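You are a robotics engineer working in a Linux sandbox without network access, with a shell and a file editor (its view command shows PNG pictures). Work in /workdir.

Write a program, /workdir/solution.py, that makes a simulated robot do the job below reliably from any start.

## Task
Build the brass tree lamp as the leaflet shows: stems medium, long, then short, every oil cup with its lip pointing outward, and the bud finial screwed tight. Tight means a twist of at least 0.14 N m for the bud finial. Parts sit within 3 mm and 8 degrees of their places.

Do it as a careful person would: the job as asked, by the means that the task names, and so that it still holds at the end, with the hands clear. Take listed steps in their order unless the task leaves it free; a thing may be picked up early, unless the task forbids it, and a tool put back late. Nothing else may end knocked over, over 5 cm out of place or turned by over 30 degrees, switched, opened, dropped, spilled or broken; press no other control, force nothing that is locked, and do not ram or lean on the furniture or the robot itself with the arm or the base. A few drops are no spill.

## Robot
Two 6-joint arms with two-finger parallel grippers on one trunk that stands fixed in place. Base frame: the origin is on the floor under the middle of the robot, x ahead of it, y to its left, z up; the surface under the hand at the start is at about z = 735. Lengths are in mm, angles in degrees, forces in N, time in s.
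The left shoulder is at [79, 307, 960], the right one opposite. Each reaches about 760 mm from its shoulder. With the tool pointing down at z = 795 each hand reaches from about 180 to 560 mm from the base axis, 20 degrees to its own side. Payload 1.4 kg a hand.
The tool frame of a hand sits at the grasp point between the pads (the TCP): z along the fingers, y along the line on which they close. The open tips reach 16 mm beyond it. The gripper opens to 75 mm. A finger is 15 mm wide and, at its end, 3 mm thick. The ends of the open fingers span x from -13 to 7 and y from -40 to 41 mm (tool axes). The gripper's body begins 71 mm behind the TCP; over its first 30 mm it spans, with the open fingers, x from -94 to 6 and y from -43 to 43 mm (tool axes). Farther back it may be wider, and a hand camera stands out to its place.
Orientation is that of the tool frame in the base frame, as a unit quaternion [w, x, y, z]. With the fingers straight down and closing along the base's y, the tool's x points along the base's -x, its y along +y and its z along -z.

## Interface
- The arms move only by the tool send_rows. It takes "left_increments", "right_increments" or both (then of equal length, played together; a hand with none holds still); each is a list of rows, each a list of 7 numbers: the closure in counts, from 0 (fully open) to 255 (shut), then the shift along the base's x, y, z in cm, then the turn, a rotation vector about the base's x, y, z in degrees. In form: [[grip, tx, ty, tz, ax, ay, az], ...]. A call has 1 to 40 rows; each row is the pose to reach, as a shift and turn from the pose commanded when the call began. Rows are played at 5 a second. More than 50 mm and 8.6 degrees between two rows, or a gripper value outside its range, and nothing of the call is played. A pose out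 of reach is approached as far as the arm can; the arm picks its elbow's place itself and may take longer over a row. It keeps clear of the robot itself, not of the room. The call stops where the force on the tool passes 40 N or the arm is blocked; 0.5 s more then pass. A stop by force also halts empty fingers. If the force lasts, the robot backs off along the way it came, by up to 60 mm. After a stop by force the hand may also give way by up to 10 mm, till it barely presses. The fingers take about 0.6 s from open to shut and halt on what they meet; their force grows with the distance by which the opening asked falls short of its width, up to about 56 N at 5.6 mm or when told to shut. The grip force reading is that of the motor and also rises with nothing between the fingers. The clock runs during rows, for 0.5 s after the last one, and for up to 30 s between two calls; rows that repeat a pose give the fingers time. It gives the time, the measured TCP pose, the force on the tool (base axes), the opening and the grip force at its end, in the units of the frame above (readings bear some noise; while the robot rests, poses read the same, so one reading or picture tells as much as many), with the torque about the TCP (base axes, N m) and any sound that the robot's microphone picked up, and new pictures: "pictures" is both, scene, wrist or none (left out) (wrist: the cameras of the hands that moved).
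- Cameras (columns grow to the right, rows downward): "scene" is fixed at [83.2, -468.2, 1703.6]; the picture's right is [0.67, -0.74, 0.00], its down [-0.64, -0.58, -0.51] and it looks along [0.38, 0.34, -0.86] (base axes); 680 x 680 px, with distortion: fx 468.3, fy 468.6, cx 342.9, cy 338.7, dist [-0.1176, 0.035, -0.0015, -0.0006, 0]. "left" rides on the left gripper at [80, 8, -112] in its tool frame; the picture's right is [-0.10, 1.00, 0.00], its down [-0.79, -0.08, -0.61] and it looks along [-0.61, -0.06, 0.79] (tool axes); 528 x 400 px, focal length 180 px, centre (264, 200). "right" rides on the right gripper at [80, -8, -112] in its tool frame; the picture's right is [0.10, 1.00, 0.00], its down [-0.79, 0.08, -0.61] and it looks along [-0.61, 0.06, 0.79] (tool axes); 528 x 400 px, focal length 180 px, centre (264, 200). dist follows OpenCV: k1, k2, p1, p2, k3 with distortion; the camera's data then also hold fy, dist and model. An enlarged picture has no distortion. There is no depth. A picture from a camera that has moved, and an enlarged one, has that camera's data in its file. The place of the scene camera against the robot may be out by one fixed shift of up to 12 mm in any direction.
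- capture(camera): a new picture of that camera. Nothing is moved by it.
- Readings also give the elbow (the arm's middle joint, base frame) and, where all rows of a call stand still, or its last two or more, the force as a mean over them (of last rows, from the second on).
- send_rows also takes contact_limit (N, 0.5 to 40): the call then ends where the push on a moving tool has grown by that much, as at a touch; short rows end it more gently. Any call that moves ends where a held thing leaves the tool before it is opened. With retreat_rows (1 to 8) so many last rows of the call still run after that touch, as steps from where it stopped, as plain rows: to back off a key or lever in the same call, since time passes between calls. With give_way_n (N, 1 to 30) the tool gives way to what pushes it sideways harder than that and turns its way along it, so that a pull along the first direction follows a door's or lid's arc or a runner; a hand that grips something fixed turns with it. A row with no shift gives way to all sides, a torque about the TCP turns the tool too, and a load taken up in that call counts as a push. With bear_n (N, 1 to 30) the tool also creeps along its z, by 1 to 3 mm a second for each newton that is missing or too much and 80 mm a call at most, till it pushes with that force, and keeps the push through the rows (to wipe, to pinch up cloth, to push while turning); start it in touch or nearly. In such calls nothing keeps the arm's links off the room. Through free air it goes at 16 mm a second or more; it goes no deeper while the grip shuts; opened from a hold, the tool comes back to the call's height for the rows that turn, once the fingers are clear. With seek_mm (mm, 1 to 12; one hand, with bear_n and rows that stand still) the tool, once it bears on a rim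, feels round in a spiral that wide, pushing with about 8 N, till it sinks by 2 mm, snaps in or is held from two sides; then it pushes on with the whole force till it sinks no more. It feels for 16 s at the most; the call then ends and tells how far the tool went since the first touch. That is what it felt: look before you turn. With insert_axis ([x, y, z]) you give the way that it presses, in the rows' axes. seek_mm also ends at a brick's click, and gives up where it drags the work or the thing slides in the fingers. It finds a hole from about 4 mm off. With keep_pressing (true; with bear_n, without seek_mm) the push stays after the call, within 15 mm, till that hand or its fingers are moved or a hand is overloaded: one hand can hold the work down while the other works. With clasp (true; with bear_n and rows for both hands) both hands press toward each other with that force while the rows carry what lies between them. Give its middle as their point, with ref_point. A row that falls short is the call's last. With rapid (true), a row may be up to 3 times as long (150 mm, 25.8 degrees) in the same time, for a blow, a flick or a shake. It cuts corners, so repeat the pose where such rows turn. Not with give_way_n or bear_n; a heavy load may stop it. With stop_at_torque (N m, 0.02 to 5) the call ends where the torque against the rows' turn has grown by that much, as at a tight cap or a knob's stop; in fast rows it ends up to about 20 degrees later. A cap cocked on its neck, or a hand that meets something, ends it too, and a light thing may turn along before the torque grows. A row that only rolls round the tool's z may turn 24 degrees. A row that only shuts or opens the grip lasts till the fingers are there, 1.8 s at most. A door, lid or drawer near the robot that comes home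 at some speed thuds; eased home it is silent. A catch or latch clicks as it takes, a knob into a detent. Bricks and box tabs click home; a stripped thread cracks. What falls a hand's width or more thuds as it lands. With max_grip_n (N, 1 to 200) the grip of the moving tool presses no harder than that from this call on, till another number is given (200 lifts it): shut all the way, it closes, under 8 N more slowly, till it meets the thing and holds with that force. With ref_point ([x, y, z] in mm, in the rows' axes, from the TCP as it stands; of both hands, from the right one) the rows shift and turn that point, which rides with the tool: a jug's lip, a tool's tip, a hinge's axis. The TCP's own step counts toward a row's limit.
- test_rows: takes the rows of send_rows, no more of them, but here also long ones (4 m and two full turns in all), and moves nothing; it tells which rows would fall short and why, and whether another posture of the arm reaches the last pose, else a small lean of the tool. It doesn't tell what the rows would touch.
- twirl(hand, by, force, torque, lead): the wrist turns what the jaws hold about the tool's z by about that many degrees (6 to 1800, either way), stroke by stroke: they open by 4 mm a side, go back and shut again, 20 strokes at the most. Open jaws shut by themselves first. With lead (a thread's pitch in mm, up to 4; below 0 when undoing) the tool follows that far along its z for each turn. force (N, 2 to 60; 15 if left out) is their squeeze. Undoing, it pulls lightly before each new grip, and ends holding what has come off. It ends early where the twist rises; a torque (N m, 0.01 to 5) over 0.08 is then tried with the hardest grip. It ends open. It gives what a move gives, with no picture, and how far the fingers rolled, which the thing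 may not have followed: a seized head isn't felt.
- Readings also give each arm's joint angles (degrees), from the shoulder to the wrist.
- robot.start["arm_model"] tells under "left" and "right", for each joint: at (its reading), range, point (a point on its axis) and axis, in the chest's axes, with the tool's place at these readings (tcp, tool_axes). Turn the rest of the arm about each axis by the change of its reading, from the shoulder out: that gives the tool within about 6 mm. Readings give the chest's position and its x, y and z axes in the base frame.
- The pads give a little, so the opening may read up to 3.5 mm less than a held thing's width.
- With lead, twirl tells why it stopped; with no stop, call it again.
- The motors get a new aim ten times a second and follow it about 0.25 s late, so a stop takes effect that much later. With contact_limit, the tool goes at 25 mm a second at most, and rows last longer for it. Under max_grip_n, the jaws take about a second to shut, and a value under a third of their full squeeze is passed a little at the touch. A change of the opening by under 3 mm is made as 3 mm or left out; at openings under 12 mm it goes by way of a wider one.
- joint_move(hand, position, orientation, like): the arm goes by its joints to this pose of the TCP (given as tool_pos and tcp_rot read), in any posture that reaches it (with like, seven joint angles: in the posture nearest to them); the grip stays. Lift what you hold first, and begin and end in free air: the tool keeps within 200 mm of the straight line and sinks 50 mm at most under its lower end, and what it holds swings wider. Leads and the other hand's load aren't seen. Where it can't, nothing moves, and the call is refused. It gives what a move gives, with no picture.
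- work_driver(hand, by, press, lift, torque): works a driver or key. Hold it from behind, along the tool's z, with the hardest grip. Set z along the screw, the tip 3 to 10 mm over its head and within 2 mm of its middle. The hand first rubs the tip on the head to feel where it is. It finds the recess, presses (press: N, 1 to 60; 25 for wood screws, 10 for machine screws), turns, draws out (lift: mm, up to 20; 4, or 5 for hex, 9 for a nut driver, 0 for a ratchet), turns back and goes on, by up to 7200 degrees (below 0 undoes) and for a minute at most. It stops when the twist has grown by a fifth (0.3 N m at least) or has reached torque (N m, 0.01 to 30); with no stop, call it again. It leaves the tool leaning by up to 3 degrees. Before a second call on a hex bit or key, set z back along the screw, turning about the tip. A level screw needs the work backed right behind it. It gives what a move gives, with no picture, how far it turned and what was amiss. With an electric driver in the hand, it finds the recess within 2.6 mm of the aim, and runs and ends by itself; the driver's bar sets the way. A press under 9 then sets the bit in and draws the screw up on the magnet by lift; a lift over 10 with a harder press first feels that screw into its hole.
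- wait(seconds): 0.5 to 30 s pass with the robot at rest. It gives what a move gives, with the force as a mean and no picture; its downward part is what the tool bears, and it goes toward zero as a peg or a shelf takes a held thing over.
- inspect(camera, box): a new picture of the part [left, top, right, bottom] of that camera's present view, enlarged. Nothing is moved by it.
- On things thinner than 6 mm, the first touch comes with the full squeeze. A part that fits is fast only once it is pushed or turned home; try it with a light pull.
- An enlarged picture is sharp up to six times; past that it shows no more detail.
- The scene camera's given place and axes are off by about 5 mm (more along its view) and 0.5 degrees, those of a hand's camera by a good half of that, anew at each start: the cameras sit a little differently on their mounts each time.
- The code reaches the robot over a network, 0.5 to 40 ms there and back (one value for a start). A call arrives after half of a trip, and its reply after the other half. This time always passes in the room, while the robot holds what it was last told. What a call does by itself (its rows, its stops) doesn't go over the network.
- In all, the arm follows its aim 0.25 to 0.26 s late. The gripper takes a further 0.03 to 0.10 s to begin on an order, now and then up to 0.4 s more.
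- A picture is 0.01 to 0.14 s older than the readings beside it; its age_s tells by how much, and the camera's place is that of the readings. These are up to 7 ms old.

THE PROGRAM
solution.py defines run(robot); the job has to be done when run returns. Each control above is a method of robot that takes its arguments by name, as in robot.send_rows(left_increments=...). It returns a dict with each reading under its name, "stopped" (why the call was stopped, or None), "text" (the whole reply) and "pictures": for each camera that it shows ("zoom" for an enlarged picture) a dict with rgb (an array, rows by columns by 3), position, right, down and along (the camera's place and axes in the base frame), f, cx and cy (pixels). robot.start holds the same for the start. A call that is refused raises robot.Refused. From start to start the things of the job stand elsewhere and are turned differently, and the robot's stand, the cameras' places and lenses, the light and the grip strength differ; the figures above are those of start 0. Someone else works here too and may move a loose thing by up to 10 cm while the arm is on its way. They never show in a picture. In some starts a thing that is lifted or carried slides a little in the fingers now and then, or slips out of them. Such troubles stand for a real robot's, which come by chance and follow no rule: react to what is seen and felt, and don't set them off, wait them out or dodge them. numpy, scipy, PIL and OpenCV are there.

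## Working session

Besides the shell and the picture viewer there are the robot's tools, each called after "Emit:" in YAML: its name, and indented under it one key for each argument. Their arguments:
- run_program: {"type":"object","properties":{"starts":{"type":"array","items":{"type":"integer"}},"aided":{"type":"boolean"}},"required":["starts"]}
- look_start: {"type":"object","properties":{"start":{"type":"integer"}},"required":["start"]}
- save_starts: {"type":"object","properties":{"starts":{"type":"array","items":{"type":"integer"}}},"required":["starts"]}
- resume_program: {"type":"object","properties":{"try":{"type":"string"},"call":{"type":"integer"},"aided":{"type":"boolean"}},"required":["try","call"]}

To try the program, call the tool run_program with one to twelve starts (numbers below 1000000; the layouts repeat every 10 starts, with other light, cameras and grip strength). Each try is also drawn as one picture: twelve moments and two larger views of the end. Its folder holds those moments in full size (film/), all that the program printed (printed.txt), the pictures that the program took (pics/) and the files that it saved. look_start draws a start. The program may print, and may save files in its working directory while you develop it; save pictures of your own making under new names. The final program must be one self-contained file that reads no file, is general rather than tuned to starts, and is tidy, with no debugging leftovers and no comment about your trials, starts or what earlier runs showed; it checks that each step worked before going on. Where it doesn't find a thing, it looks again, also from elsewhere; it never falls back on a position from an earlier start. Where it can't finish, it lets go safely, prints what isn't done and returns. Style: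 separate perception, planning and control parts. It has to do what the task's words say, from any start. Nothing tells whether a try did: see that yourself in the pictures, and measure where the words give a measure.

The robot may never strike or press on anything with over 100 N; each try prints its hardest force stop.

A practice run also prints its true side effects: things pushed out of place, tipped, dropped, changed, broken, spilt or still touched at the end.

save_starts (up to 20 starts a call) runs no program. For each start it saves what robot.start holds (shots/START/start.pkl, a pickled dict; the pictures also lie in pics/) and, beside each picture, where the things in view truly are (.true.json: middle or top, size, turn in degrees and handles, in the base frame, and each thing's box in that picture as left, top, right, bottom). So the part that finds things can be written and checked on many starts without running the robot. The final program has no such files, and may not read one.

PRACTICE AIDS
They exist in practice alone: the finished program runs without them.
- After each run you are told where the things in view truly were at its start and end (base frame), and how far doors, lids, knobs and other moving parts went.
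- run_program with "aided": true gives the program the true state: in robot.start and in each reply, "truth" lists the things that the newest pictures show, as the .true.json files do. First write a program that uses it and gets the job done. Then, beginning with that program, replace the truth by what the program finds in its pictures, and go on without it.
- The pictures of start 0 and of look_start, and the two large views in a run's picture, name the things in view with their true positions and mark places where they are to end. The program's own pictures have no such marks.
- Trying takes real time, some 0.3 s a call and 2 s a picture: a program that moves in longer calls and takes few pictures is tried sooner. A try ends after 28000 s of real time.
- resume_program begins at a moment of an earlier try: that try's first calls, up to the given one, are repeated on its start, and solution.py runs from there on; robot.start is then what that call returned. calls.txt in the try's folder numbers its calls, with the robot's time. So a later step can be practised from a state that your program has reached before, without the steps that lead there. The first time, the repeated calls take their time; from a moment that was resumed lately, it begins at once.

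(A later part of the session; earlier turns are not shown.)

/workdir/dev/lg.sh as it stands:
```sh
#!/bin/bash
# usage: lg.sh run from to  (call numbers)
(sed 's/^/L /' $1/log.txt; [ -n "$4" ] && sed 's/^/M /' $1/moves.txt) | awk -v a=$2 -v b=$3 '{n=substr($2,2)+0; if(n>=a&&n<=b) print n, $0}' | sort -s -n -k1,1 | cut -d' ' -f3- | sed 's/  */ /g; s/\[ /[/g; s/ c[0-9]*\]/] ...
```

```bash
cd /workdir; cat dev/tw2.py | head -40; python3 dev/tw2.py 023_start70 023_start71 023_start72 023_start73 023_start74 023_start75 023_start78 023_start79 2>&1 | cut -c1-220 | tail -40
```

```text
import sys; sys.path.insert(0,'dev')
from tw import *
import cv2
ims=[]
for run in sys.argv[1:]:
    C=load(run); L=open(f'runs/{run}/log.txt').read().split('\n')
    stop=[int(l[1:].split()[0]) for l in L if 'stroke' in l and 'STOP' in l and 'STOPPED' not in l][0]
    def yaw(n,nm):
        return next((t['yaw'] for t in C[n][2]['truth'] if t['name']==nm),np.nan)
    y0=yaw(stop,'bud finial')-yaw(stop,'lamp foot'); P=[]
    for l in L:
        if ' twist ' in l:
            n=int(l[1:].split()[0]); v=[float(x) for x in re.findall(r'-?\d+\.?\d*',l.split('twist')[1])]
            P.append(((y0-yaw(n,'bud finial')+yaw(n,'lamp foot')+20)%360-20,v[8],v[2]*.14,(v[9]-25)/5))
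    P=np.array(P); im=np.full((380,520,3),255,np.uint8); f=lambda x,y:(int(20+x*8),int(360-y*500))
    for y in np.arange(0,.71,.1): cv2.line(im,f(0,y),f(62,y),(220,)*3); cv2.putText(im,'%.1f'%y,(0,f(0,y)[1]),0,.35,0)
    for x in range(0,61,10): cv2.line(im,f(x,0),f(x,.7),(220,)*3); cv2.putText(im,'%d'%x,(f(x,0)[0],375),0,.35,0)
    for k,c in((1,(255,0,0)),(2,(0,0,255)),(3,(0,160,0))):
        q=np.array([f(*p) for p in P[:,[0,k]] if np.isfinite(p).all()]); cv2.polylines(im,[q],False,c); [cv2.circle(im,tuple(p.tolist()),2,c,-1) for p in q]
    cv2.putText(im,run,(30,20),0,.5,0); ims.append(im)
ims+=[ims[0]*0]*(-len(ims)%3)
cv2.imwrite('view/a.png',np.vstack([np.hstack(ims[i:i+3]) for i in range(0,len(ims),3)]))
```

```bash
cd /workdir; grep -n "^class Screwing" -A150 dev/src/g_build.py | cut -d- -f2- | cut -c1-170
```

```text
330:class Screwing:
    """Screws the finial down the rod, stroke by stroke."""

    def __init__(self, shop, fitting):
        self.shop, self.scene, self.builder, self.fitting = shop, shop.scene, shop.builder, fitting
        self.loaded_steps = 0
        self.finial = self.axis = self.midway = None

    def start(self):
        """Rests the held finial on the rod's end and gives it a first turn, so that the thread takes."""
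        builder, fitting = self.builder, self.fitting
        fitting.start_on_rod(THREAD_LEAD_IN, 3.0)
        builder.relax()
        builder.push(-UP, 18)
        fitting.side_view = False
        self.shop.park(self.shop.helper)
        point, aim = builder.load.pose[:3, 3], builder.model.tool(builder.aim)
        forward, _ = turning_range(builder.model, self.scene.obstacles(), aim, point, builder.opening + 16)
        log('first stroke', forward, _)  #dbg
        builder.swing(point, max(forward, -45), 0.5)
        fitting.release()

    def sight(self):
        """The way from where the finial is thought to be to where it is seen, and the gap under it."""
        stem, finial = self.scene.on_rod(SHORT), self.finial
        seen, under = self.fitting.sight(stem, invert(stem.pose) @ finial.pose, finial)
        log('finial seen %.2f %.2f' % (seen.match, under.match), (seen.pose - finial.pose)[:3, 3], 'gap %.1f' % (seen.pose[2, 3] - under.pose[2, 3] - SHORT.height))  #dbg
        if seen.match < 0.4:
            self.fitting.unchecked = self.scene.foot, finial
            raise Setback("the finial is not to be seen on the rod")
        return (seen.pose - finial.pose)[:3, 3], seen.pose[2, 3] - under.pose[2, 3] - SHORT.height

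    def approach(self, obstacles):
        """Brings the open hand round the finial, midway between the ends of a stroke."""
        builder = self.builder
        self.shop.park(self.shop.helper)
        tool = plan_screwing(builder.model, obstacles, self.finial, SCREW_OPENING)
        builder.set_opening(SCREW_OPENING + 10)
        self.shop.travel(builder, shift(clear_way(builder.model, obstacles, tool, SCREW_OPENING)) @ tool)
        builder.slide(tool, 60)
        way, _ = self.sight()
        self.midway, self.axis = shift(way) @ tool, self.finial.pose[:3, 3] + way + FINIAL.grip_height * UP

    def let_go(self, angle):
        """Opens the hand and swings it round the finial, till it stands at that angle from midway."""
        builder = self.builder
        builder.open(SCREW_OPENING)
        builder.swing(self.axis, angle - wrap(bearing(builder.tool[:3, 1]) - bearing(self.midway[:3, 1])))
        builder.slide(turn_about(self.axis, angle) @ self.midway, 30)

    def grip(self, angle):
        self.let_go(angle)
        self.builder.shut(SCREW_SQUEEZE)
        checkpoint(self.assembly, 'stroke')  #dbg
        if abs(self.builder.opening - FINIAL.grip_width) > 4:
            self.fitting.unchecked = self.scene.foot, self.finial
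            raise Setback("the fingers did not close on the finial")

    @property
    def way_left(self):
        return self.finial.pose[2, 3] - self.scene.seat(FINIAL)[2, 3]

    def stroke(self, first, last, **options):
        """Turns the finial from one angle of the hand to another; tells whether a rising twist stopped that.

        The soft arm follows the rod, so the way that the hand takes tells where the rod truly is.
        """
        builder, sink = self.builder, THREAD_PITCH * (first - last) / 360
        self.grip(first)
        start = builder.tool
        stopped = builder.swing(self.axis, last - first, sink + 0.4, **options)
        log('stroke', first, last, stopped and 'STOP', builder.lag, builder.reading('moment'), 'felt', (pivot_of(start, builder.tool, self.axis) - self.axis)[:2], 'left %
        if stopped and "torque" not in stopped:
            raise Setback(f"the hand stopped in a stroke: {stopped}")
        if not stopped:
            down = shift(0, 0, -min(sink, self.way_left))
            self.finial.pose, self.midway = down @ self.finial.pose, down @ self.midway
            self.axis += min(abs(first - last) / 150, 0.7) * (pivot_of(start, builder.tool, self.axis) - self.axis)
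        return bool(stopped)

    def is_down(self):
        """Whether the finial has been turned far enough to be on the stem, or is seen to be."""
        if self.way_left < 3:
            return True
        self.let_go(0)
        return self.sight()[1] < 3.5

    def pull_tight(self, first, last):
        """Turns on in small steps till the twist is well over what is asked; tells whether it came to that.

        At not much more the pads slip and the loose foot turns, so the aim comes down as the steps add up.
        """
        twists = []
        self.grip(first)
        for _ in range(int(min(first - last, 60) / 3)):
            self.builder.swing(self.axis, -3.0)
            twists.append(self.builder.twist)
            log('  twist', self.builder.lag, self.builder.reading('moment'), 'w %.1f' % self.builder.opening, '%.2f' % twists[-1])  #dbg
            self.loaded_steps += twists[-1] > 0.1
            aim = np.interp(self.loaded_steps, (8, 15), (AIMED_TWIST, LEAST_TWIST))
            if len(twists) > 5 and np.mean(twists[-3:]) > aim:
                return True
        return False

    def screw_down(self, obstacles):
        """Makes strokes till the finial is tight. One that binds before it is down has started askew, and is undone."""
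        for number in range(MOST_STROKES):
            forward, back = turning_range(self.builder.model, obstacles, self.midway, self.axis, SCREW_OPENING)
            if back - forward < 30:
                raise Setback("there is no room to turn the finial")
            if not self.stroke(back if number or forward > -30 else 0, forward, stop_at_torque=SEATING_TORQUE):
                continue
            if not self.is_down():
                for _ in range(2):
                    self.stroke(forward, back)
            elif self.pull_tight(back, forward):
                return
        raise Setback("the finial does not come tight")

    def tighten(self):
        self.finial, self.fitting.side_view = self.scene.on_rod(FINIAL), False
        obstacles = self.scene.obstacles(self.finial)
        self.approach(obstacles)
        try:
            self.screw_down(obstacles)
        finally:
            self.let_go(0)
            self.shop.withdraw(self.builder)


class Assembly:
    """Goes through the leaflet's steps, and picks up the thread after each setback."""

    def __init__(self, robot):
        self.shop = Workshop(robot)
        self.scene, self.builder = self.shop.scene, self.shop.builder
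        self.handling = Handling(self.shop)
        self.fitting = Fitting(self.shop, self.handling)
        self.screwing = Screwing(self.shop, self.fitting)
        self.screwing.assembly = self  #dbg
        self.surveyed = self.tight = False

    def look_round(self):
        self.shop.get_bearings()
        self.shop.survey()
        self.surveyed = True

    def loose(self, kind):
        """The loose parts of a kind; missing ones are searched for first."""
        self.shop.search(kind)
        parts = [part for part in self.scene.loose if part.kind is kind]
```

View /workdir/view/a.png

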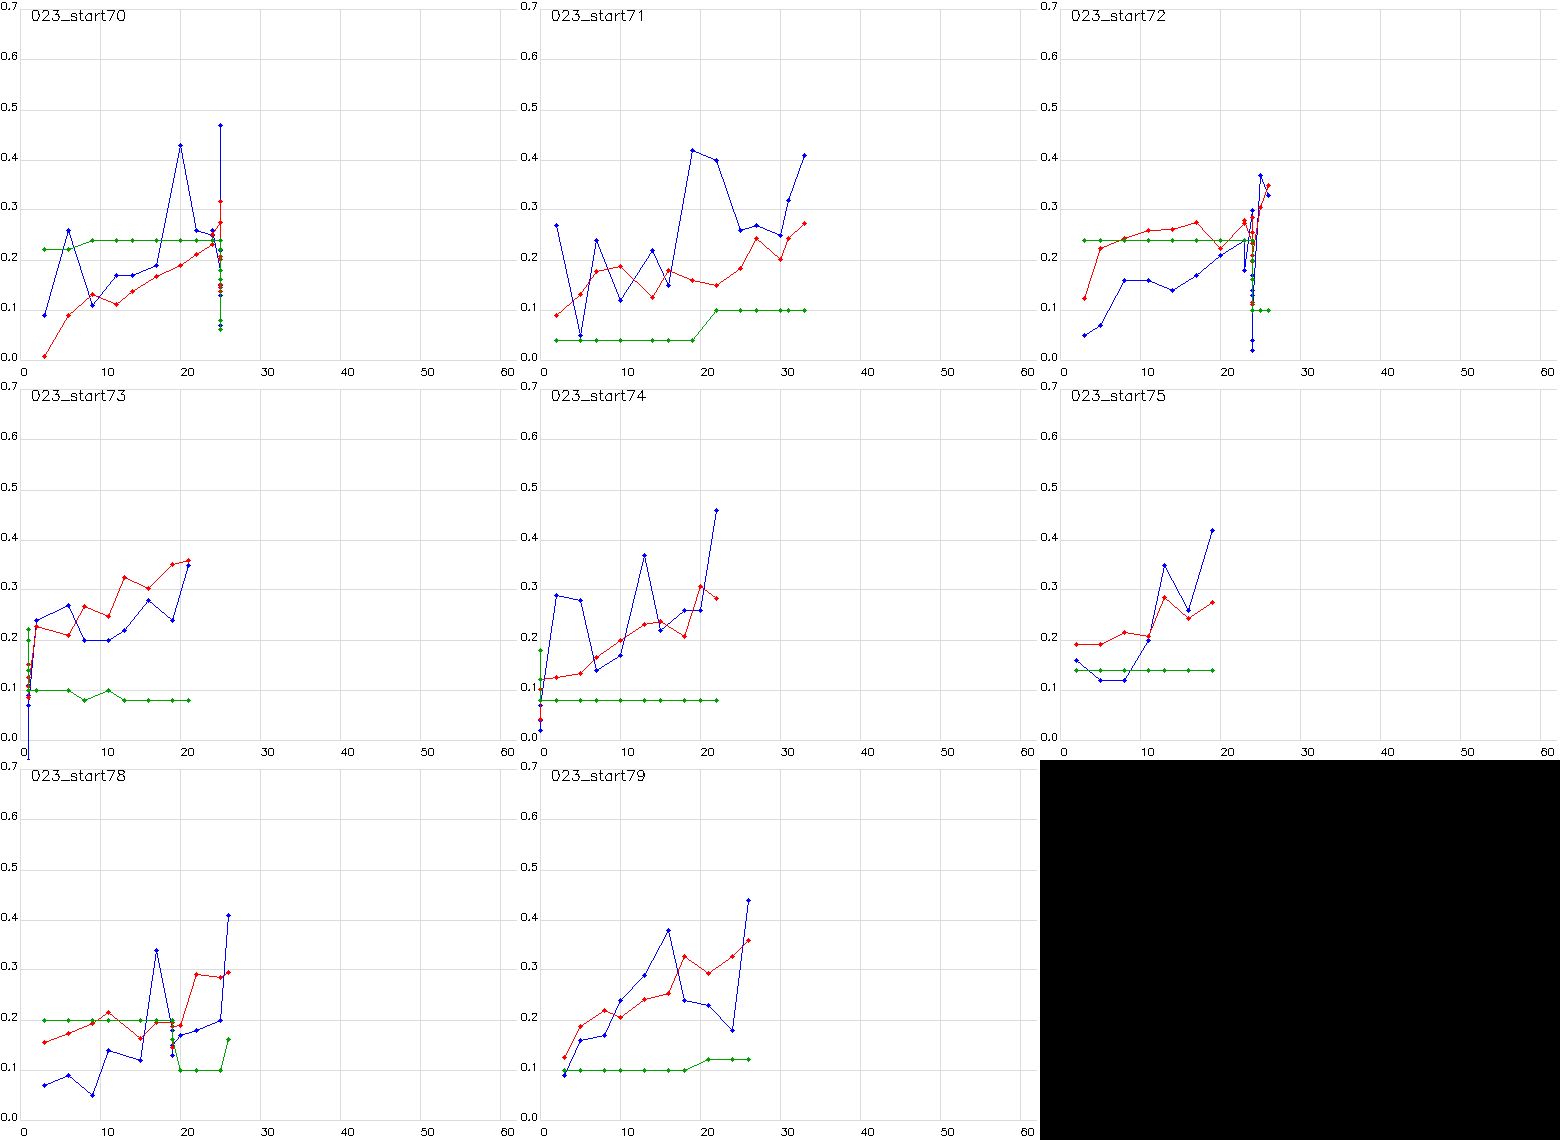

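```bash
cd /workdir; cat dev/fd.py; python3 dev/fd.py 022_start53 022_start59 022_start62 022_start64 022_start66 022_start67 023_start70 023_start71 023_start72 023_start73 023_start74 023_start75 023_start78 023_start79 | cut -c1-220; ls runs/023_start73 runs/023_start73/film
```

```text
"""fd.py runs: steps of the foot of 2 mm or more, with what went on"""
import pickle,sys,numpy as np,re
for run in sys.argv[1:]:
    f=open(f'/workdir/runs/{run}/calls.pkl','rb'); first=last=None; out=[]
    ck=[(int(l[1:].split()[0]),l.split('CKPT')[1].strip()) for l in open(f'/workdir/runs/{run}/log.txt') if 'CKPT' in l]
    while True:
        try: n,nm,kw,r=pickle.load(f)
        except EOFError: break
        for t in r.get('truth',[]):
            if t['name']=='lamp foot':
                c=np.r_[t['centre'][:2],t['yaw']]
                if first is None: first=last=c
                if np.abs(c-last).max()>=2.5: out.append('%d %s %s'%(n,[d for k,d in ck if k<n][-1][8:22],(c-last).astype(int))); last=c
    print(run[-2:],(c-first).astype(int),' | '.join(out)[:200])
53 [ 0 -1  0] 
59 [0 0 0] 
62 [-1  0 -1] 
64 [ 6  0 -2] 106 the medium ste [ 7  1 -1]
66 [-1  0 -1] 
67 [1 0 0] 
70 [ 0  0 -1] 
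71 [-1  1 -1] 
72 [ 0  0 -1] 
73 [ 5  0 -1] 84 the medium ste [ 4  0 -1]
74 [ 4  0 -1] 125 the medium ste [4 0 0]
75 [1 0 0] 
78 [ 1 -1  0] 
79 [ 0 -1  0] 
runs/023_start73:
calls.pkl
calls.txt
ck
dbg
film
film.png
log.txt
moves.txt
pics
printed.txt
solution.py

runs/023_start73/film:
00_0s.png
01_40s.png
02_66s.png
03_142s.png
04_204s.png
05_261s.png
06_364s.png
07_450s.png
08_621s.png
09_858s.png
10_956s.png
11_1114s.png
```

View /workdir/runs/023_start73/film.png

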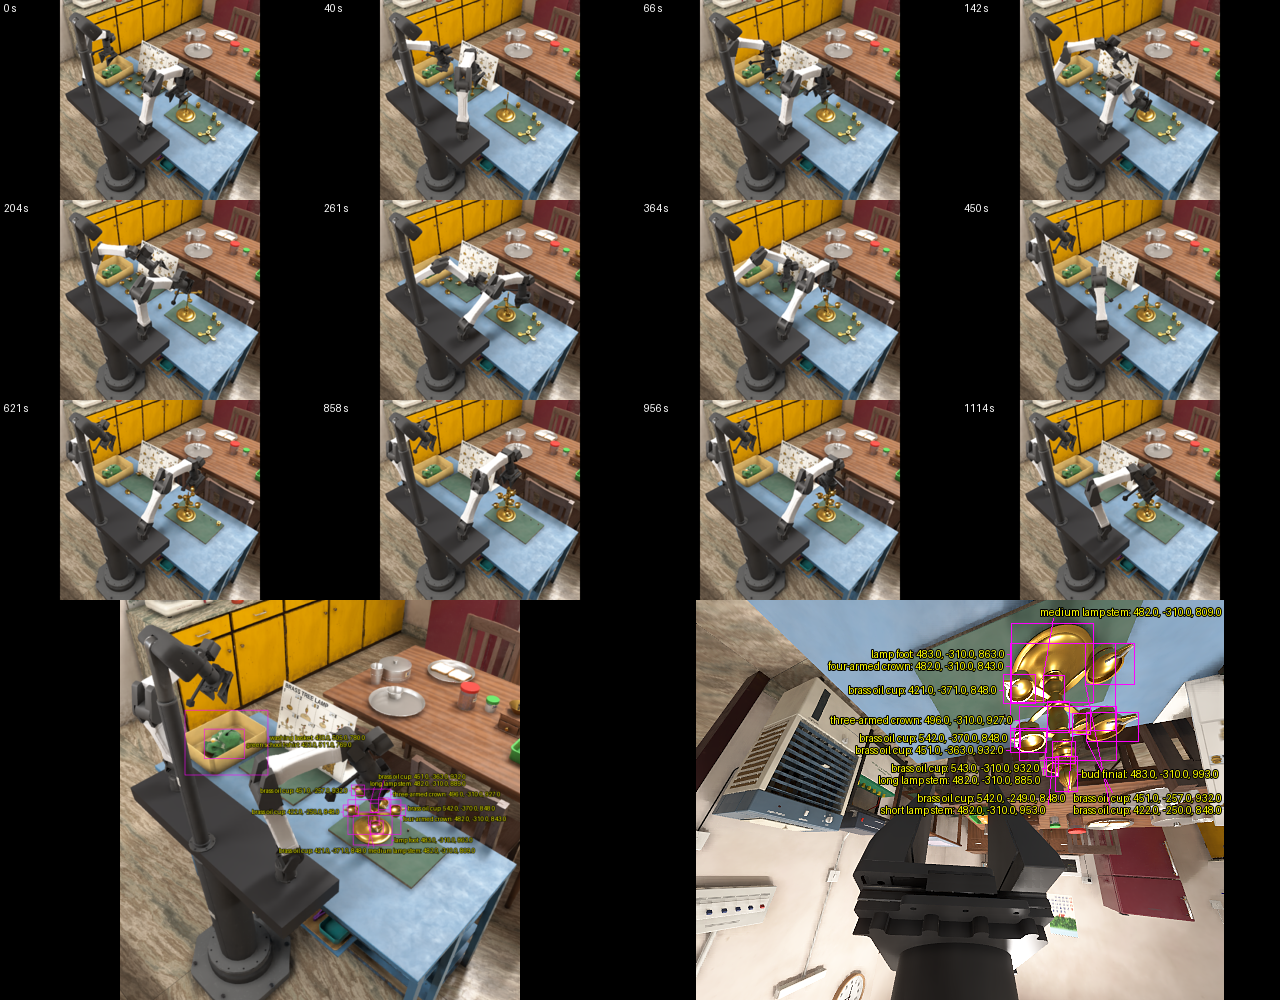

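```bash
cd /workdir; dev/lg.sh runs/022_start64 88 112 m | grep -v "fit learn" | cut -c1-200; dev/lg.sh runs/023_start73 70 90 m | grep -v "fit learn" | cut -c1-200;  dev/lg.sh runs/023_start74 112 130 m | grep -v "fit learn" | cut -c1-200
```

```text
[88 131s] look medium stem 0.74 [-0.02 0.05 0. -1.61 1.77 1.12]
[89 132s] r 2 lag [0.07 0.06 0.17 -0.8 -0.78 -1.23] F [1.5 -0.1 -1.8] M [0.02 0.04 0.] w 53.6 q [-50. 21. 149. -45. 13. 9.] 
[90 134s] r 6 lag [-0. 0.04 -0.01 -1.39 -0.55 0.01] F [-0.7 1.2 1.7] M [0.03 0. -0.03] w 53.6 q [-50. 31. 149. -54. 13. 9.] {'contact_limit': 14} 
[91 136s] gripped medium stem width 37.6 of 37.2 [0.16 0.18 0.2 -1.17 -0.23 -0.68]
[91 136s] r 3 lag [0.15 0.19 0.2 -1.19 -0.25 -0.69] F [0. 0.9 1.] M [0.01 0.02 -0.01] w 37.6 q [-50. 31. 149. -54. 13. 8.] 
[92 138s] r 7 lag [1.59 1.28 0.25 -4.71 5.78 -6.83] F [1.7 -1.4 -5.3] M [-0.04 -0.05 -0.01] w 37.6 q [-50. 6. 147. -25. 13. 9.] 
[93 138s] in hand medium stem 0.86 [0.17 -0.59 -0.23 0.04 -0.18 -0.58] width 37.6
[94 142s] r 16 lag [-0.12 1.85 -0.08 -6.52 -0.83 -7.28] F [-1.5 0. -1.6] M [0.02 0.02 0.02] w 37.6 q [9. -7. 112. 22. 11. 8.] 
[95 142s] in hand medium stem 0.86 [0.02 0.5 -0.02 -0.01 0.09 0.25] width 37.6
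[96 143s] r 3 lag [-0.3 2.51 0.09 -6.28 -0.94 -7.16] F [0.4 -1.3 -2.4] M [-0.01 0.05 -0.04] w 37.6 q [9. -6. 115. 18. 11. 8.] 
[97 147s] l 18 lag [0.1 0.09 0.24 1.56 -0.47 0.31] F [4.4 -3.6 2.] M [0.04 0.04 0.04] w 74.9 q [-43. 25. 64. 44. 18. 91.] 
[99 147s] sight 0.92 0.90 [-0.32 0.01 0.18 1.4 0.09 -1.85]
[99 147s] line up [-0.16 -0.31 0. 3.42 0.76 -7.84] base [-0.05 0.27 -0.02 0.17 0.23 -1.68]
[100 149s] r 4 lag [-0.17 2.05 0.34 -6.57 -0.11 -7.14] F [0.7 -0.8 -0.9] M [0.01 0.05 0.06] w 37.6 q [9. -6. 117. 14. 11. 8.] 
[102 149s] sight 0.89 0.86 [-0.4 -0.34 -0.39 -0.18 -0.06 0.08]
[102 149s] line up [0.01 0.76 -0. -0.14 0.13 1.48] base [-0.01 0.27 -0.22 0.05 1.68 -0.44]
[103 150s] r 2 lag [-0.36 2.12 -0.02 -5.71 -0.29 -7.45] F [-4.1 0.6 -5.3] M [-0.01 -0.02 -0.05] w 37.6 q [10. -5. 116. 15. 12. 8.] 
[104 152s] inserted 23.2 of 22.5
[104 152s] entered F [0.5 0.6 -1.9] M [-0.02 0.03 -0.02] lag [-0.35 2.37 -0.02 -6.4 -0.56 -7.14]
[104 152s] r 8 lag [-0.35 2.37 -0.02 -6.4 -0.56 -7.14] F [0.5 0.6 -1.9] M [-0.02 0.03 -0.02] w 37.6 q [10. -4. 120. 10. 12. 8.] 
[106 156s] r 18 lag [-0.44 1.2 -0.18 -2.89 -0.34 -2.55] F [-4. -0.7 1.5] M [-0.08 -0.49 0.] w 37.6 q [10. 17. 140. -32. 12. 8.] 
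[107 158s] r 6 lag [-0.44 1.2 -0.18 -3.6 -0.28 -3.51] F [-1.6 -0.1 0.6] M [-0.02 -0.06 -0.02] w 37.6 q [10. 21. 141. -37. 12. 8.] 
[108 159s] seated F [1.1 0.2 -0.7] M [0.02 -0.06 0.] lag [-0.05 0. 0.1 -0.3 0.6 -0.4]
[108 159s] r 3 lag [-0.05 0. 0.1 -0.3 0.6 -0.4] F [1.1 0.2 -0.7] M [0.02 -0.06 0.] w 37.6 q [10. 21. 141. -37. 12. 8.] 
[110 160s] r 2 lag [-0.05 0. 0.1 -0.3 0.6 -0.5] F [0.2 0.4 -0.6] M [0.01 0.02 -0.02] w 53.6 q [10. 21. 141. -37. 12. 8.] 
[111 162s] r 5 lag [-0.08 -0.03 0.15 1.23 -0.24 -0.24] F [2.2 0.7 -1.8] M [0.05 -0.03 0.02] w 53.6 q [13. 7. 153. -35. 15. 10.] 
[70 120s] r 7 lag [0.72 0.41 0.09 -1.96 2.39 -5.76] F [5.4 2.2 -3.2] M [0.04 -0.02 0.05] w 36.0 q [10. 64. 43. 60. 51. 78.] 
[71 120s] in hand medium stem 0.88 [0.22 -0.19 -0.3 0.47 -0.01 0.02] width 36.0
[72 124s] r 16 lag [0.02 2.15 0.13 -8.21 -0.58 -7.28] F [-1.2 0.3 -3.3] M [0.03 -0.01 0.02] w 36.0 q [-1. -11. 114. 21. 1. 2.] 
[73 124s] in hand medium stem 0.88 [-0.27 0.25 0.37 -0.19 0.2 0.53] width 36.0
[74 125s] r 3 lag [0.03 2.32 0.06 -6.72 -0.16 -8.87] F [4.8 -0.3 -0.4] M [0.02 0.06 0.05] w 36.0 q [-1. -10. 117. 15. 2. 2.] 
[75 129s] l 15 lag [-0.02 0.3 0.4 0.66 0.38 -1.] F [-5.6 4.1 -2.9] M [0. -0.03 0.04] w 75.0 q [-41. 33. 50. 41. 37. 57.] 
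[77 129s] sight 0.89 0.96 [0.03 0.61 -0.13 1.87 -0.3 -2.7]
[77 129s] line up [-0.05 -0.63 0. 3.49 0.96 -4.17] base [-0.34 0.17 -0.05 0.49 0.52 -0.39]
[78 130s] r 3 lag [-0.09 2.29 0.09 -6.42 -0.2 -7.68] F [-1.3 -0.8 -1.9] M [0.03 0.05 0.01] w 36.0 q [-0. -9. 118. 13. 3. 2.] 
[80 130s] sight 0.87 0.96 [0.26 0.04 -0.42 0.25 -0.28 -0.36]
[80 130s] line up [0.61 -0.06 -0. -0.54 0.56 -2.38] base [-0.17 0.15 0.01 0.25 1.12 -0.6]
[81 132s] r 2 lag [-0.25 2.32 0.19 -6.46 -0.45 -9.21] F [1.5 -0.4 -1.2] M [-0.02 0.03 0.01] w 36.0 q [-1. -10. 118. 13. 2. 2.] 
[82 134s] inserted 22.8 of 24.6
[82 134s] entered F [0.8 0.2 -1.6] M [-0.01 -0.01 -0.03] lag [-0.25 1.65 -0.07 -5.12 -0.85 -6.26]
[82 134s] r 9 lag [-0.25 1.65 -0.07 -5.12 -0.85 -6.26] F [0.8 0.2 -1.6] M [-0.01 -0.01 -0.03] w 35.9 q [-1. -9. 123. 6. 2. 2.] 
[84 138s] r 18 lag [-0.02 1.91 -0.21 -6.16 -1.35 -6.39] F [-3.7 0. 0.3] M [-0.02 -0.27 0.03] w 35.9 q [-1. 15. 144. -38. 2. 2.] 
[85 140s] r 5 lag [-0.02 1.91 -0.21 -6.17 -0.71 -6.32] F [-6. 1. 2.9] M [-0.04 -0.55 -0.01] w 35.9 q [-1. 17. 145. -41. 2. 2.] 
[86 141s] r 3 lag [-0.04 0.41 0.1 -1.3 0.2 -2.6] F [0.2 -1.6 -0.8] M [-0.01 -0.07 0.04] w 35.9 q [-1. 18. 145. -41. 2. 2.] 
[87 142s] seated F [2.8 -0.1 -4.1] M [0. -0.11 0.01] lag [-0. -0. 0. -0.2 -0.5 0.1]
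[87 142s] r 2 lag [-0. -0. 0. -0.2 -0.5 0.1] F [2.8 -0.1 -4.1] M [0. -0.11 0.01] w 35.9 q [-1. 18. 145. -41. 2. 2.] 
[89 143s] r 2 lag [-0.1 -0.15 -0.06 0. -0.3 -0.2] F [-0.1 0.5 -0.4] M [0.01 0.02 0.] w 51.9 q [-1. 18. 145. -42. 2. 2.] 
[90 145s] r 5 lag [0.04 0.13 0.21 -0.36 0.68 -1.66] F [1.4 -0.5 -1.] M [-0.01 0.02 0.01] w 51.9 q [1. 2. 158. -39. 3. 3.] 
[112 168s] in hand medium stem 0.80 [-0.17 -1.28 0.23 -0.08 0.08 -0.42] width 36.1
[113 171s] r 15 lag [-0.06 1.93 -0.17 -5.85 -0.35 -7.06] F [-3.3 -0.6 -4.4] M [-0.06 -0.05 -0.02] w 36.1 q [9. -6. 111. 24. 11. 8.] 
[114 171s] in hand medium stem 0.85 [-0.14 0.17 0.18 -0.01 0.14 0.21] width 36.1
[115 172s] r 3 lag [-0.22 2.22 -0.08 -5.75 0.02 -6.52] F [-0.7 -0.3 -1.5] M [0.02 0.05 0.02] w 36.1 q [9. -6. 114. 19. 11. 8.] 
[116 176s] l 16 lag [0.23 0.16 0.21 -0.14 0.58 -0.17] F [-4.6 3.3 -2.8] M [-0.03 -0.02 0.02] w 75.0 q [-40. 37. 50. 44. 39. 60.] 
[118 176s] sight 0.81 0.91 [0.54 0.7 -0.15 2.92 -0.44 -3.63]
[118 176s] line up [0.01 -0.94 0.01 4.08 1.74 -6.17] base [-0.55 0.12 -0.04 -0.84 -0.08 -0.49]
[119 178s] r 4 lag [-0.01 2.12 0.18 -6.21 -0.97 -7.53] F [-0.3 0.6 -1.4] M [-0.01 0.08 -0.01] w 36.1 q [9. -6. 116. 16. 11. 7.] 
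[121 178s] sight 0.80 0.88 [0.39 -0.07 -0.21 0.67 -0.28 -0.73]
[121 178s] line up [0.44 0.16 -0. 0.32 0.55 0.02] base [-0.31 0.12 -0.07 -1.8 0.41 -1.05]
[122 179s] r 2 lag [-0.37 2.04 0.13 -6.55 -0.89 -7.34] F [0.3 -0.5 -1.4] M [-0.01 0.01 0.] w 36.1 q [9. -6. 116. 16. 11. 7.] 
[123 182s] inserted 25.5 of 24.4
[123 182s] entered F [1.2 0.8 -0.1] M [-0.01 0.11 0.] lag [-0.37 2.04 0.13 -6.52 -0.73 -7.48]
[123 182s] r 9 lag [-0.37 2.04 0.13 -6.52 -0.73 -7.48] F [1.2 0.8 -0.1] M [-0.01 0.11 0.] w 36.1 q [9. -5. 121. 10. 11. 8.] 
[125 186s] r 17 lag [-0.5 1.27 0.07 -4.49 -0.86 -4.15] F [-4.3 -0.8 1.1] M [0.02 -0.44 0.01] w 36.1 q [10. 16. 141. -32. 11. 7.] 
[126 187s] r 6 lag [-0.51 0.91 0.07 -3.31 -1.1 -2.9] F [-5.6 0.7 1.5] M [-0.06 -0.63 -0.03] w 36.1 q [9. 20. 142. -37. 11. 7.] 
[127 188s] r 2 lag [0.07 0.46 -0.11 -1.3 -0.9 -1.3] F [1.8 0.5 -0.2] M [-0.01 0.01 -0.03] w 36.1 q [9. 20. 142. -36. 11. 7.] 
[128 189s] seated F [1.7 0.4 -2.2] M [-0.01 -0.01 0.02] lag [-0. 0. 0. -0.1 0.2 -0.2]
[128 189s] r 2 lag [-0. 0. 0. -0.1 0.2 -0.2] F [1.7 0.4 -2.2] M [-0.01 -0.01 0.02] w 36.1 q [9. 20. 142. -36. 11. 7.] 
[130 190s] r 2 lag [0.1 -0.1 0.06 -0.2 0.4 -0.3] F [-0.5 0.7 -0.7] M [0. -0.03 0.04] w 52.1 q [9. 20. 142. -37. 11. 7.] 
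```

```bash
cd /workdir; sed -n '/^class Fitting/,/^class Screwing/p' dev/src/g_build.py | cut -c1-150; sed -n '/def slide/,$p' dev/src/e_control.py
```

```text
class Fitting:
    """Puts the part that the builder holds in its place on the lamp, and checks it there."""

    def __init__(self, shop, handling):
        self.shop, self.scene, self.handling = shop, shop.scene, handling
        self.builder, self.helper = shop.builder, shop.helper
        self.side_view = False
        self.unchecked = None

    def watch(self, target):
        """Brings the helper's camera to look across the builder's line of sight."""
        sight = bearing(target - self.builder.model.camera(self.builder.joints)[:3, 3])
        across = np.clip(wrap(sight + 160, 180) - 70, -110, -30)
        self.side_view = self.shop.view(self.helper, target, across, 50, 260, beside_other=True)

    def sight(self, base, place, part=None):
        """Measures a part, or else the held one, and the base that it goes on, as the builder's camera sees them."""
        builder, shop = self.builder, self.shop
        points = np.vstack([(part or builder.load).points, ring(30, -35, 8) + (base.pose @ place)[:3, 3]])
        pictures = [shop.picture(builder, points)]
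        tool = pictures[0].eye.pose @ invert(builder.model.mount)
        seen = Body.of(base.kind, base.pose, (1.5, 1.5, 4, 3, 3, 2) if base.kind.reach else (0.4, 0.4, 3, 3, 3, 2))
        stems = [stem for stem in self.scene.fitted if base.kind is FOOT and stem.kind.reversible and stem is not part]
        for stem in stems:
            seen.pieces = seen.pieces + [apply(invert(base.pose) @ stem.pose, piece) for piece in stem.pieces]
        clutter = shop.brass(base, part, *stems)
        if part is None:
            load = Body.of(builder.held, tool @ builder.in_hand, IN_HAND_SPREAD)
        else:
            load = Body.of(part.kind, part.pose, (3, 3, 6, 3, 3, 2))
        way = shift(image_shift(pictures[0], seen, 8, clutter + [load]))
        seen.pose, load.pose = way @ seen.pose, way @ load.pose if part else load.pose
        fit(pictures, [load, seen], (12, 8, 5), clutter)
        if part and part.kind.folds:
            load.pose = load.pose @ best_turn(pictures, load, clutter + [seen])
        if self.side_view:
            pictures.append(shop.picture(self.helper, points, (0.3, 0.3, 0.3, 5, 5, 5)))
            align_side_view(pictures[1], seen, load, pictures[0].eye, clutter)
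        fit(pictures, [load, seen], (8, 6, 4, 3, 3), clutter)
        if part is None:
            log('sight %.2f %.2f' % (load.match, seen.match), twist_between(builder.in_hand, invert(tool) @ load.pose))  #dbg
            builder.in_hand = invert(tool) @ load.pose
        return load, seen

    def line_up(self, base, place):
        """Steers the held part to the place by sight; gives the base as it was seen."""
        builder, kind = self.builder, self.builder.held
        for tolerance in (0, 1.0, 1.3, 1.6, 2.0, 2.5):
            load, seen = self.sight(base, place)
            if min(load.match, seen.match) < 0.35:
                raise Setback(f"the {kind.name} and its place are not to be seen")
            goal = seen.pose @ place
            if not kind.folds:
                goal = shift(goal[:3, 3] - load.pose[:3, 3]) @ aligned(load.pose, goal[:3, 2])
            error = twist_between(load.pose, goal)
            log('line up', error, 'base', twist_between(base.pose, seen.pose))  #dbg
            step = error * (0.6 if tolerance else 1.0)
            step[5] *= not tolerance or abs(error[5]) > 3
            tool = nudge(builder.load.pose, step) @ invert(builder.in_hand)
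            builder.shift_aim(twist_between(builder.tool, tool), 15)
            if norm(error[3:5]) < tolerance and norm(error[:3]) < 1.5 * tolerance:
                return seen
        raise Setback(f"the {kind.name} does not line up")

    def insert(self, base, place, depth, slack):
        """Lines the held part up at a place, given in the frame of the base, and lowers it by the depth.

        It may fall short of that by the slack. Gives the base as it was seen.
        """
        builder, goal = self.builder, base.pose @ place
        self.shop.travel(builder, shift(0, 0, 22) @ goal @ invert(builder.in_hand))
        self.handling.look_in_hand(builder)
        builder.slide(shift(0, 0, 6) @ goal @ invert(builder.in_hand), 40)
        self.watch(goal[:3, 3])
        for _ in range(3):
            seen = self.line_up(base, place)
            down = -seen.pose[:3, 2]
            way = depth + (seen.pose @ place - builder.load.pose)[:3, 3] @ down
            went = builder.push(down * (way + 1), 18)
            log('inserted %.1f of %.1f' % (went, way))  #dbg
            show_now(self.shop, builder, 'entered')  #dbg
            if went > way - slack:
                return seen
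            builder.push(-down * (way + 1), 30)
        raise Setback(f"the {builder.held.name} does not go into its place")

    def over_rod(self, kind):
        """The heights through which the hand lowers a part down the rod."""
        top = self.scene.foot.pose[2, 3] + ROD_HEIGHT + kind.grip_height
        return [top + 30, top - 20, top - 70]

    def start_on_rod(self, depth, slack):
        """Brings the held part by the depth over the rod's end; gives the way down the rod."""
        builder, scene, kind = self.builder, self.scene, self.builder.held
        seat = best_placing(builder.model, scene.obstacles(), kind.equals(scene.seat(kind)), builder.in_hand,
                            builder.opening + 16, self.over_rod(kind))
        if seat is None:
            raise Setback(f"the {kind.name} does not sit well in the fingers")
        if seat[2, 2] < 0:
            seat, builder.in_hand = seat @ kind.flip, builder.in_hand @ kind.flip
        place = invert(scene.foot.pose) @ seat
        place[2, 3] = ROD_HEIGHT + HOVER_GAP
        self.unchecked = scene.foot, Body.of(kind, scene.seat(kind))
        if kind is FINIAL:
            self.unchecked[1].pose = scene.foot.pose @ shift(0, 0, ROD_HEIGHT - depth)
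        return -self.insert(scene.foot, place, HOVER_GAP + depth, slack).pose[:3, 2]

    def release(self):
        """Lets the held part go in its place, backs off and checks it."""
        base, part = self.unchecked
        self.builder.relax()
        show_now(self.shop, self.builder, 'seated')  #dbg
        self.builder.open(self.builder.opening + 16)
        self.scene.fitted.append(part)
        self.shop.withdraw(self.builder)
        if not self.check(base, part):
            self.unchecked = base, part
            raise Setback(f"the {part.kind.name} did not stay in its place")

    def thread(self):
        """Slides the held stem or crown down the rod."""
        builder, seat = self.builder, self.scene.seat(self.builder.held)
        down = self.start_on_rod(14, 4.0)
        for short, speed in ((16, 50), (4, 18)):
            builder.push(down * max(builder.load.pose[2, 3] - seat[2, 3] - short, 1), speed)
        self.release()

    def seat_cup(self, crown, socket):
        """Lowers the held cup into the socket; if the crown has crept round, the cup brings it back."""
        builder, scene, place = self.builder, self.scene, invert(crown.pose) @ socket
        if best_placing(builder.model, scene.obstacles(), socket[None], builder.in_hand, builder.opening + 16,
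                        [hover_height(socket)]) is None:
            raise Setback("the cup does not sit well in the fingers")
        self.unchecked = crown, Body.of(CUP, socket)
        depth = SOCKET_RIM - SOCKET_FLOOR + 6
        seen = self.insert(crown, shift(0, 0, depth) @ place, depth, 2.7)
        back = wrap(bearing(scene.seat(crown.kind)[:3, 0]) - bearing(seen.pose[:3, 0]), 360 / crown.kind.folds)
        back = np.clip(back, -20, 20) if abs(back) > 3 else 0.0
        log('crown back', back)  #dbg
        if back:
            builder.swing(seen.pose[:3, 3], back)
        scene.move_crown(crown, (turn("z", back) @ seen.pose)[:3, :3])
        self.unchecked[1].pose = crown.pose @ place
        self.release()

    def sightings(self, base, part, from_here):
        """The poses of a part on the lamp, measured against its base, from one side after the other."""
        builder, place = self.builder, invert(base.pose) @ part.pose
        outward = bearing(part.middle - builder.model.shoulder[:3, 3])
        for azimuth in [None] * from_here + [0, 45, -45]:
            if azimuth is not None:
                self.side_view = False
                if not self.shop.view(builder, part.middle, outward + azimuth, 35 if part.kind is CUP else 50, 190):
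                    continue
            seen, under = self.sight(base, place, part)
            log('CHECK', part.kind.name, '%.2f %.2f' % (seen.match, under.match), twist_between(place, invert(under.pose) @ seen.pose), 'base', twist_
            if seen.match > 0.55:
                yield base.pose @ invert(under.pose) @ seen.pose if under.match > 0.5 else seen.pose

    def check(self, base, part, from_here=True):
        """Tells whether a fitted part sits well. One that does not counts as loose or, if unseen, as missing."""
        scene, pose = self.scene, None
        for pose in self.sightings(base, part, from_here):
            if sits_well(part, pose):
                if part.kind.reach:
                    scene.move_crown(part, pose[:3, :3])
                self.unchecked = None
                return True
        scene.fitted.remove(part)
        self.shop.last_seen, self.unchecked = part.middle, None
        if pose is not None and part.kind is CUP:
            scene.loose.append(Body.of(CUP, pose))
        return False

    def review(self):
        """After a setback at the lamp: finds the foot again, and looks whether the part has dropped into its place."""
        base, part = self.unchecked
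        offset = invert(base.pose) @ part.pose
        self.shop.find_foot()
        part.pose = base.pose @ offset
        if part not in self.scene.fitted and part.kind in self.shop.missing():
            self.scene.fitted.append(part)
        if part in self.scene.fitted:
            self.check(base, part, from_here=False)
        self.unchecked = None


class Screwing:
    def slide(self, tool, speed=90.0, **options):
        """Moves the tool to a pose in a straight line; the arm's droop under a load is made up for."""
        droop = twist_between(self.model.tool(self.aim), self.tool) if self.held else np.zeros(6)
        return self.aim_at(nudge(tool, -droop), speed, **options)

    def shift_aim(self, twist, speed):
        return self.aim_at(nudge(self.model.tool(self.aim), twist), speed)

    def push(self, way, speed):
        """Moves the aim along a way; gives how far the tool came along it."""
        start = self.tool
        self.shift_aim(np.r_[0, 0, 0, way], speed)
        return (self.tool - start)[:3, 3] @ way / norm(way)

    def swing(self, point, angle, sink=0.0, **options):
        """Turns the aim about the upright line through the point, and lowers it on the way."""
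        shares = np.linspace(0, 1, int(abs(angle) / 3) + 2)
        tools = shift(0.0, 0.0, -sink * shares) @ turn_about(point, angle * shares) @ self.model.tool(self.aim)
        return self._move_through(self.model.joints_for(tools), 90.0, **options)

    def relax(self):
        """Hands the load over to what it rests on, so that the hand will not spring up when it opens."""
        self.aim_at(self.tool, 25.0)
        if norm(self.lag[3:]) > 2:
            self.aim_at(self.tool, 25.0)

    def set_opening(self, opening):
        """The fingers go to this opening during the next move."""
        self.closure = float(np.clip(255 * (1 - opening / MAX_OPENING), 0, 255))

    def open(self, opening):
        self.set_opening(opening)
        self.held = None
        self.play([self.aim] * 2)

    def shut(self, squeeze):
        self.closure, self.squeeze = 255.0, squeeze
        self.play([self.aim] * 3)

    def shoot(self, window=None):
        """A picture of the whole view or of a window in it, as (rgb, focal length, centre, joints)."""
        if window is None:
            shot = self.robot.capture(camera=self.side)["pictures"][self.side]
        else:
            shot = self.robot.inspect(camera=self.side, box=[int(edge) for edge in window])["pictures"]["zoom"]
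        joints = self.model.read_joints(camera_pose(shot) @ invert(self.read_mount))
        return np.asarray(shot["rgb"]), shot["f"], (shot["cx"] - 0.5, shot["cy"] - 0.5), joints
```

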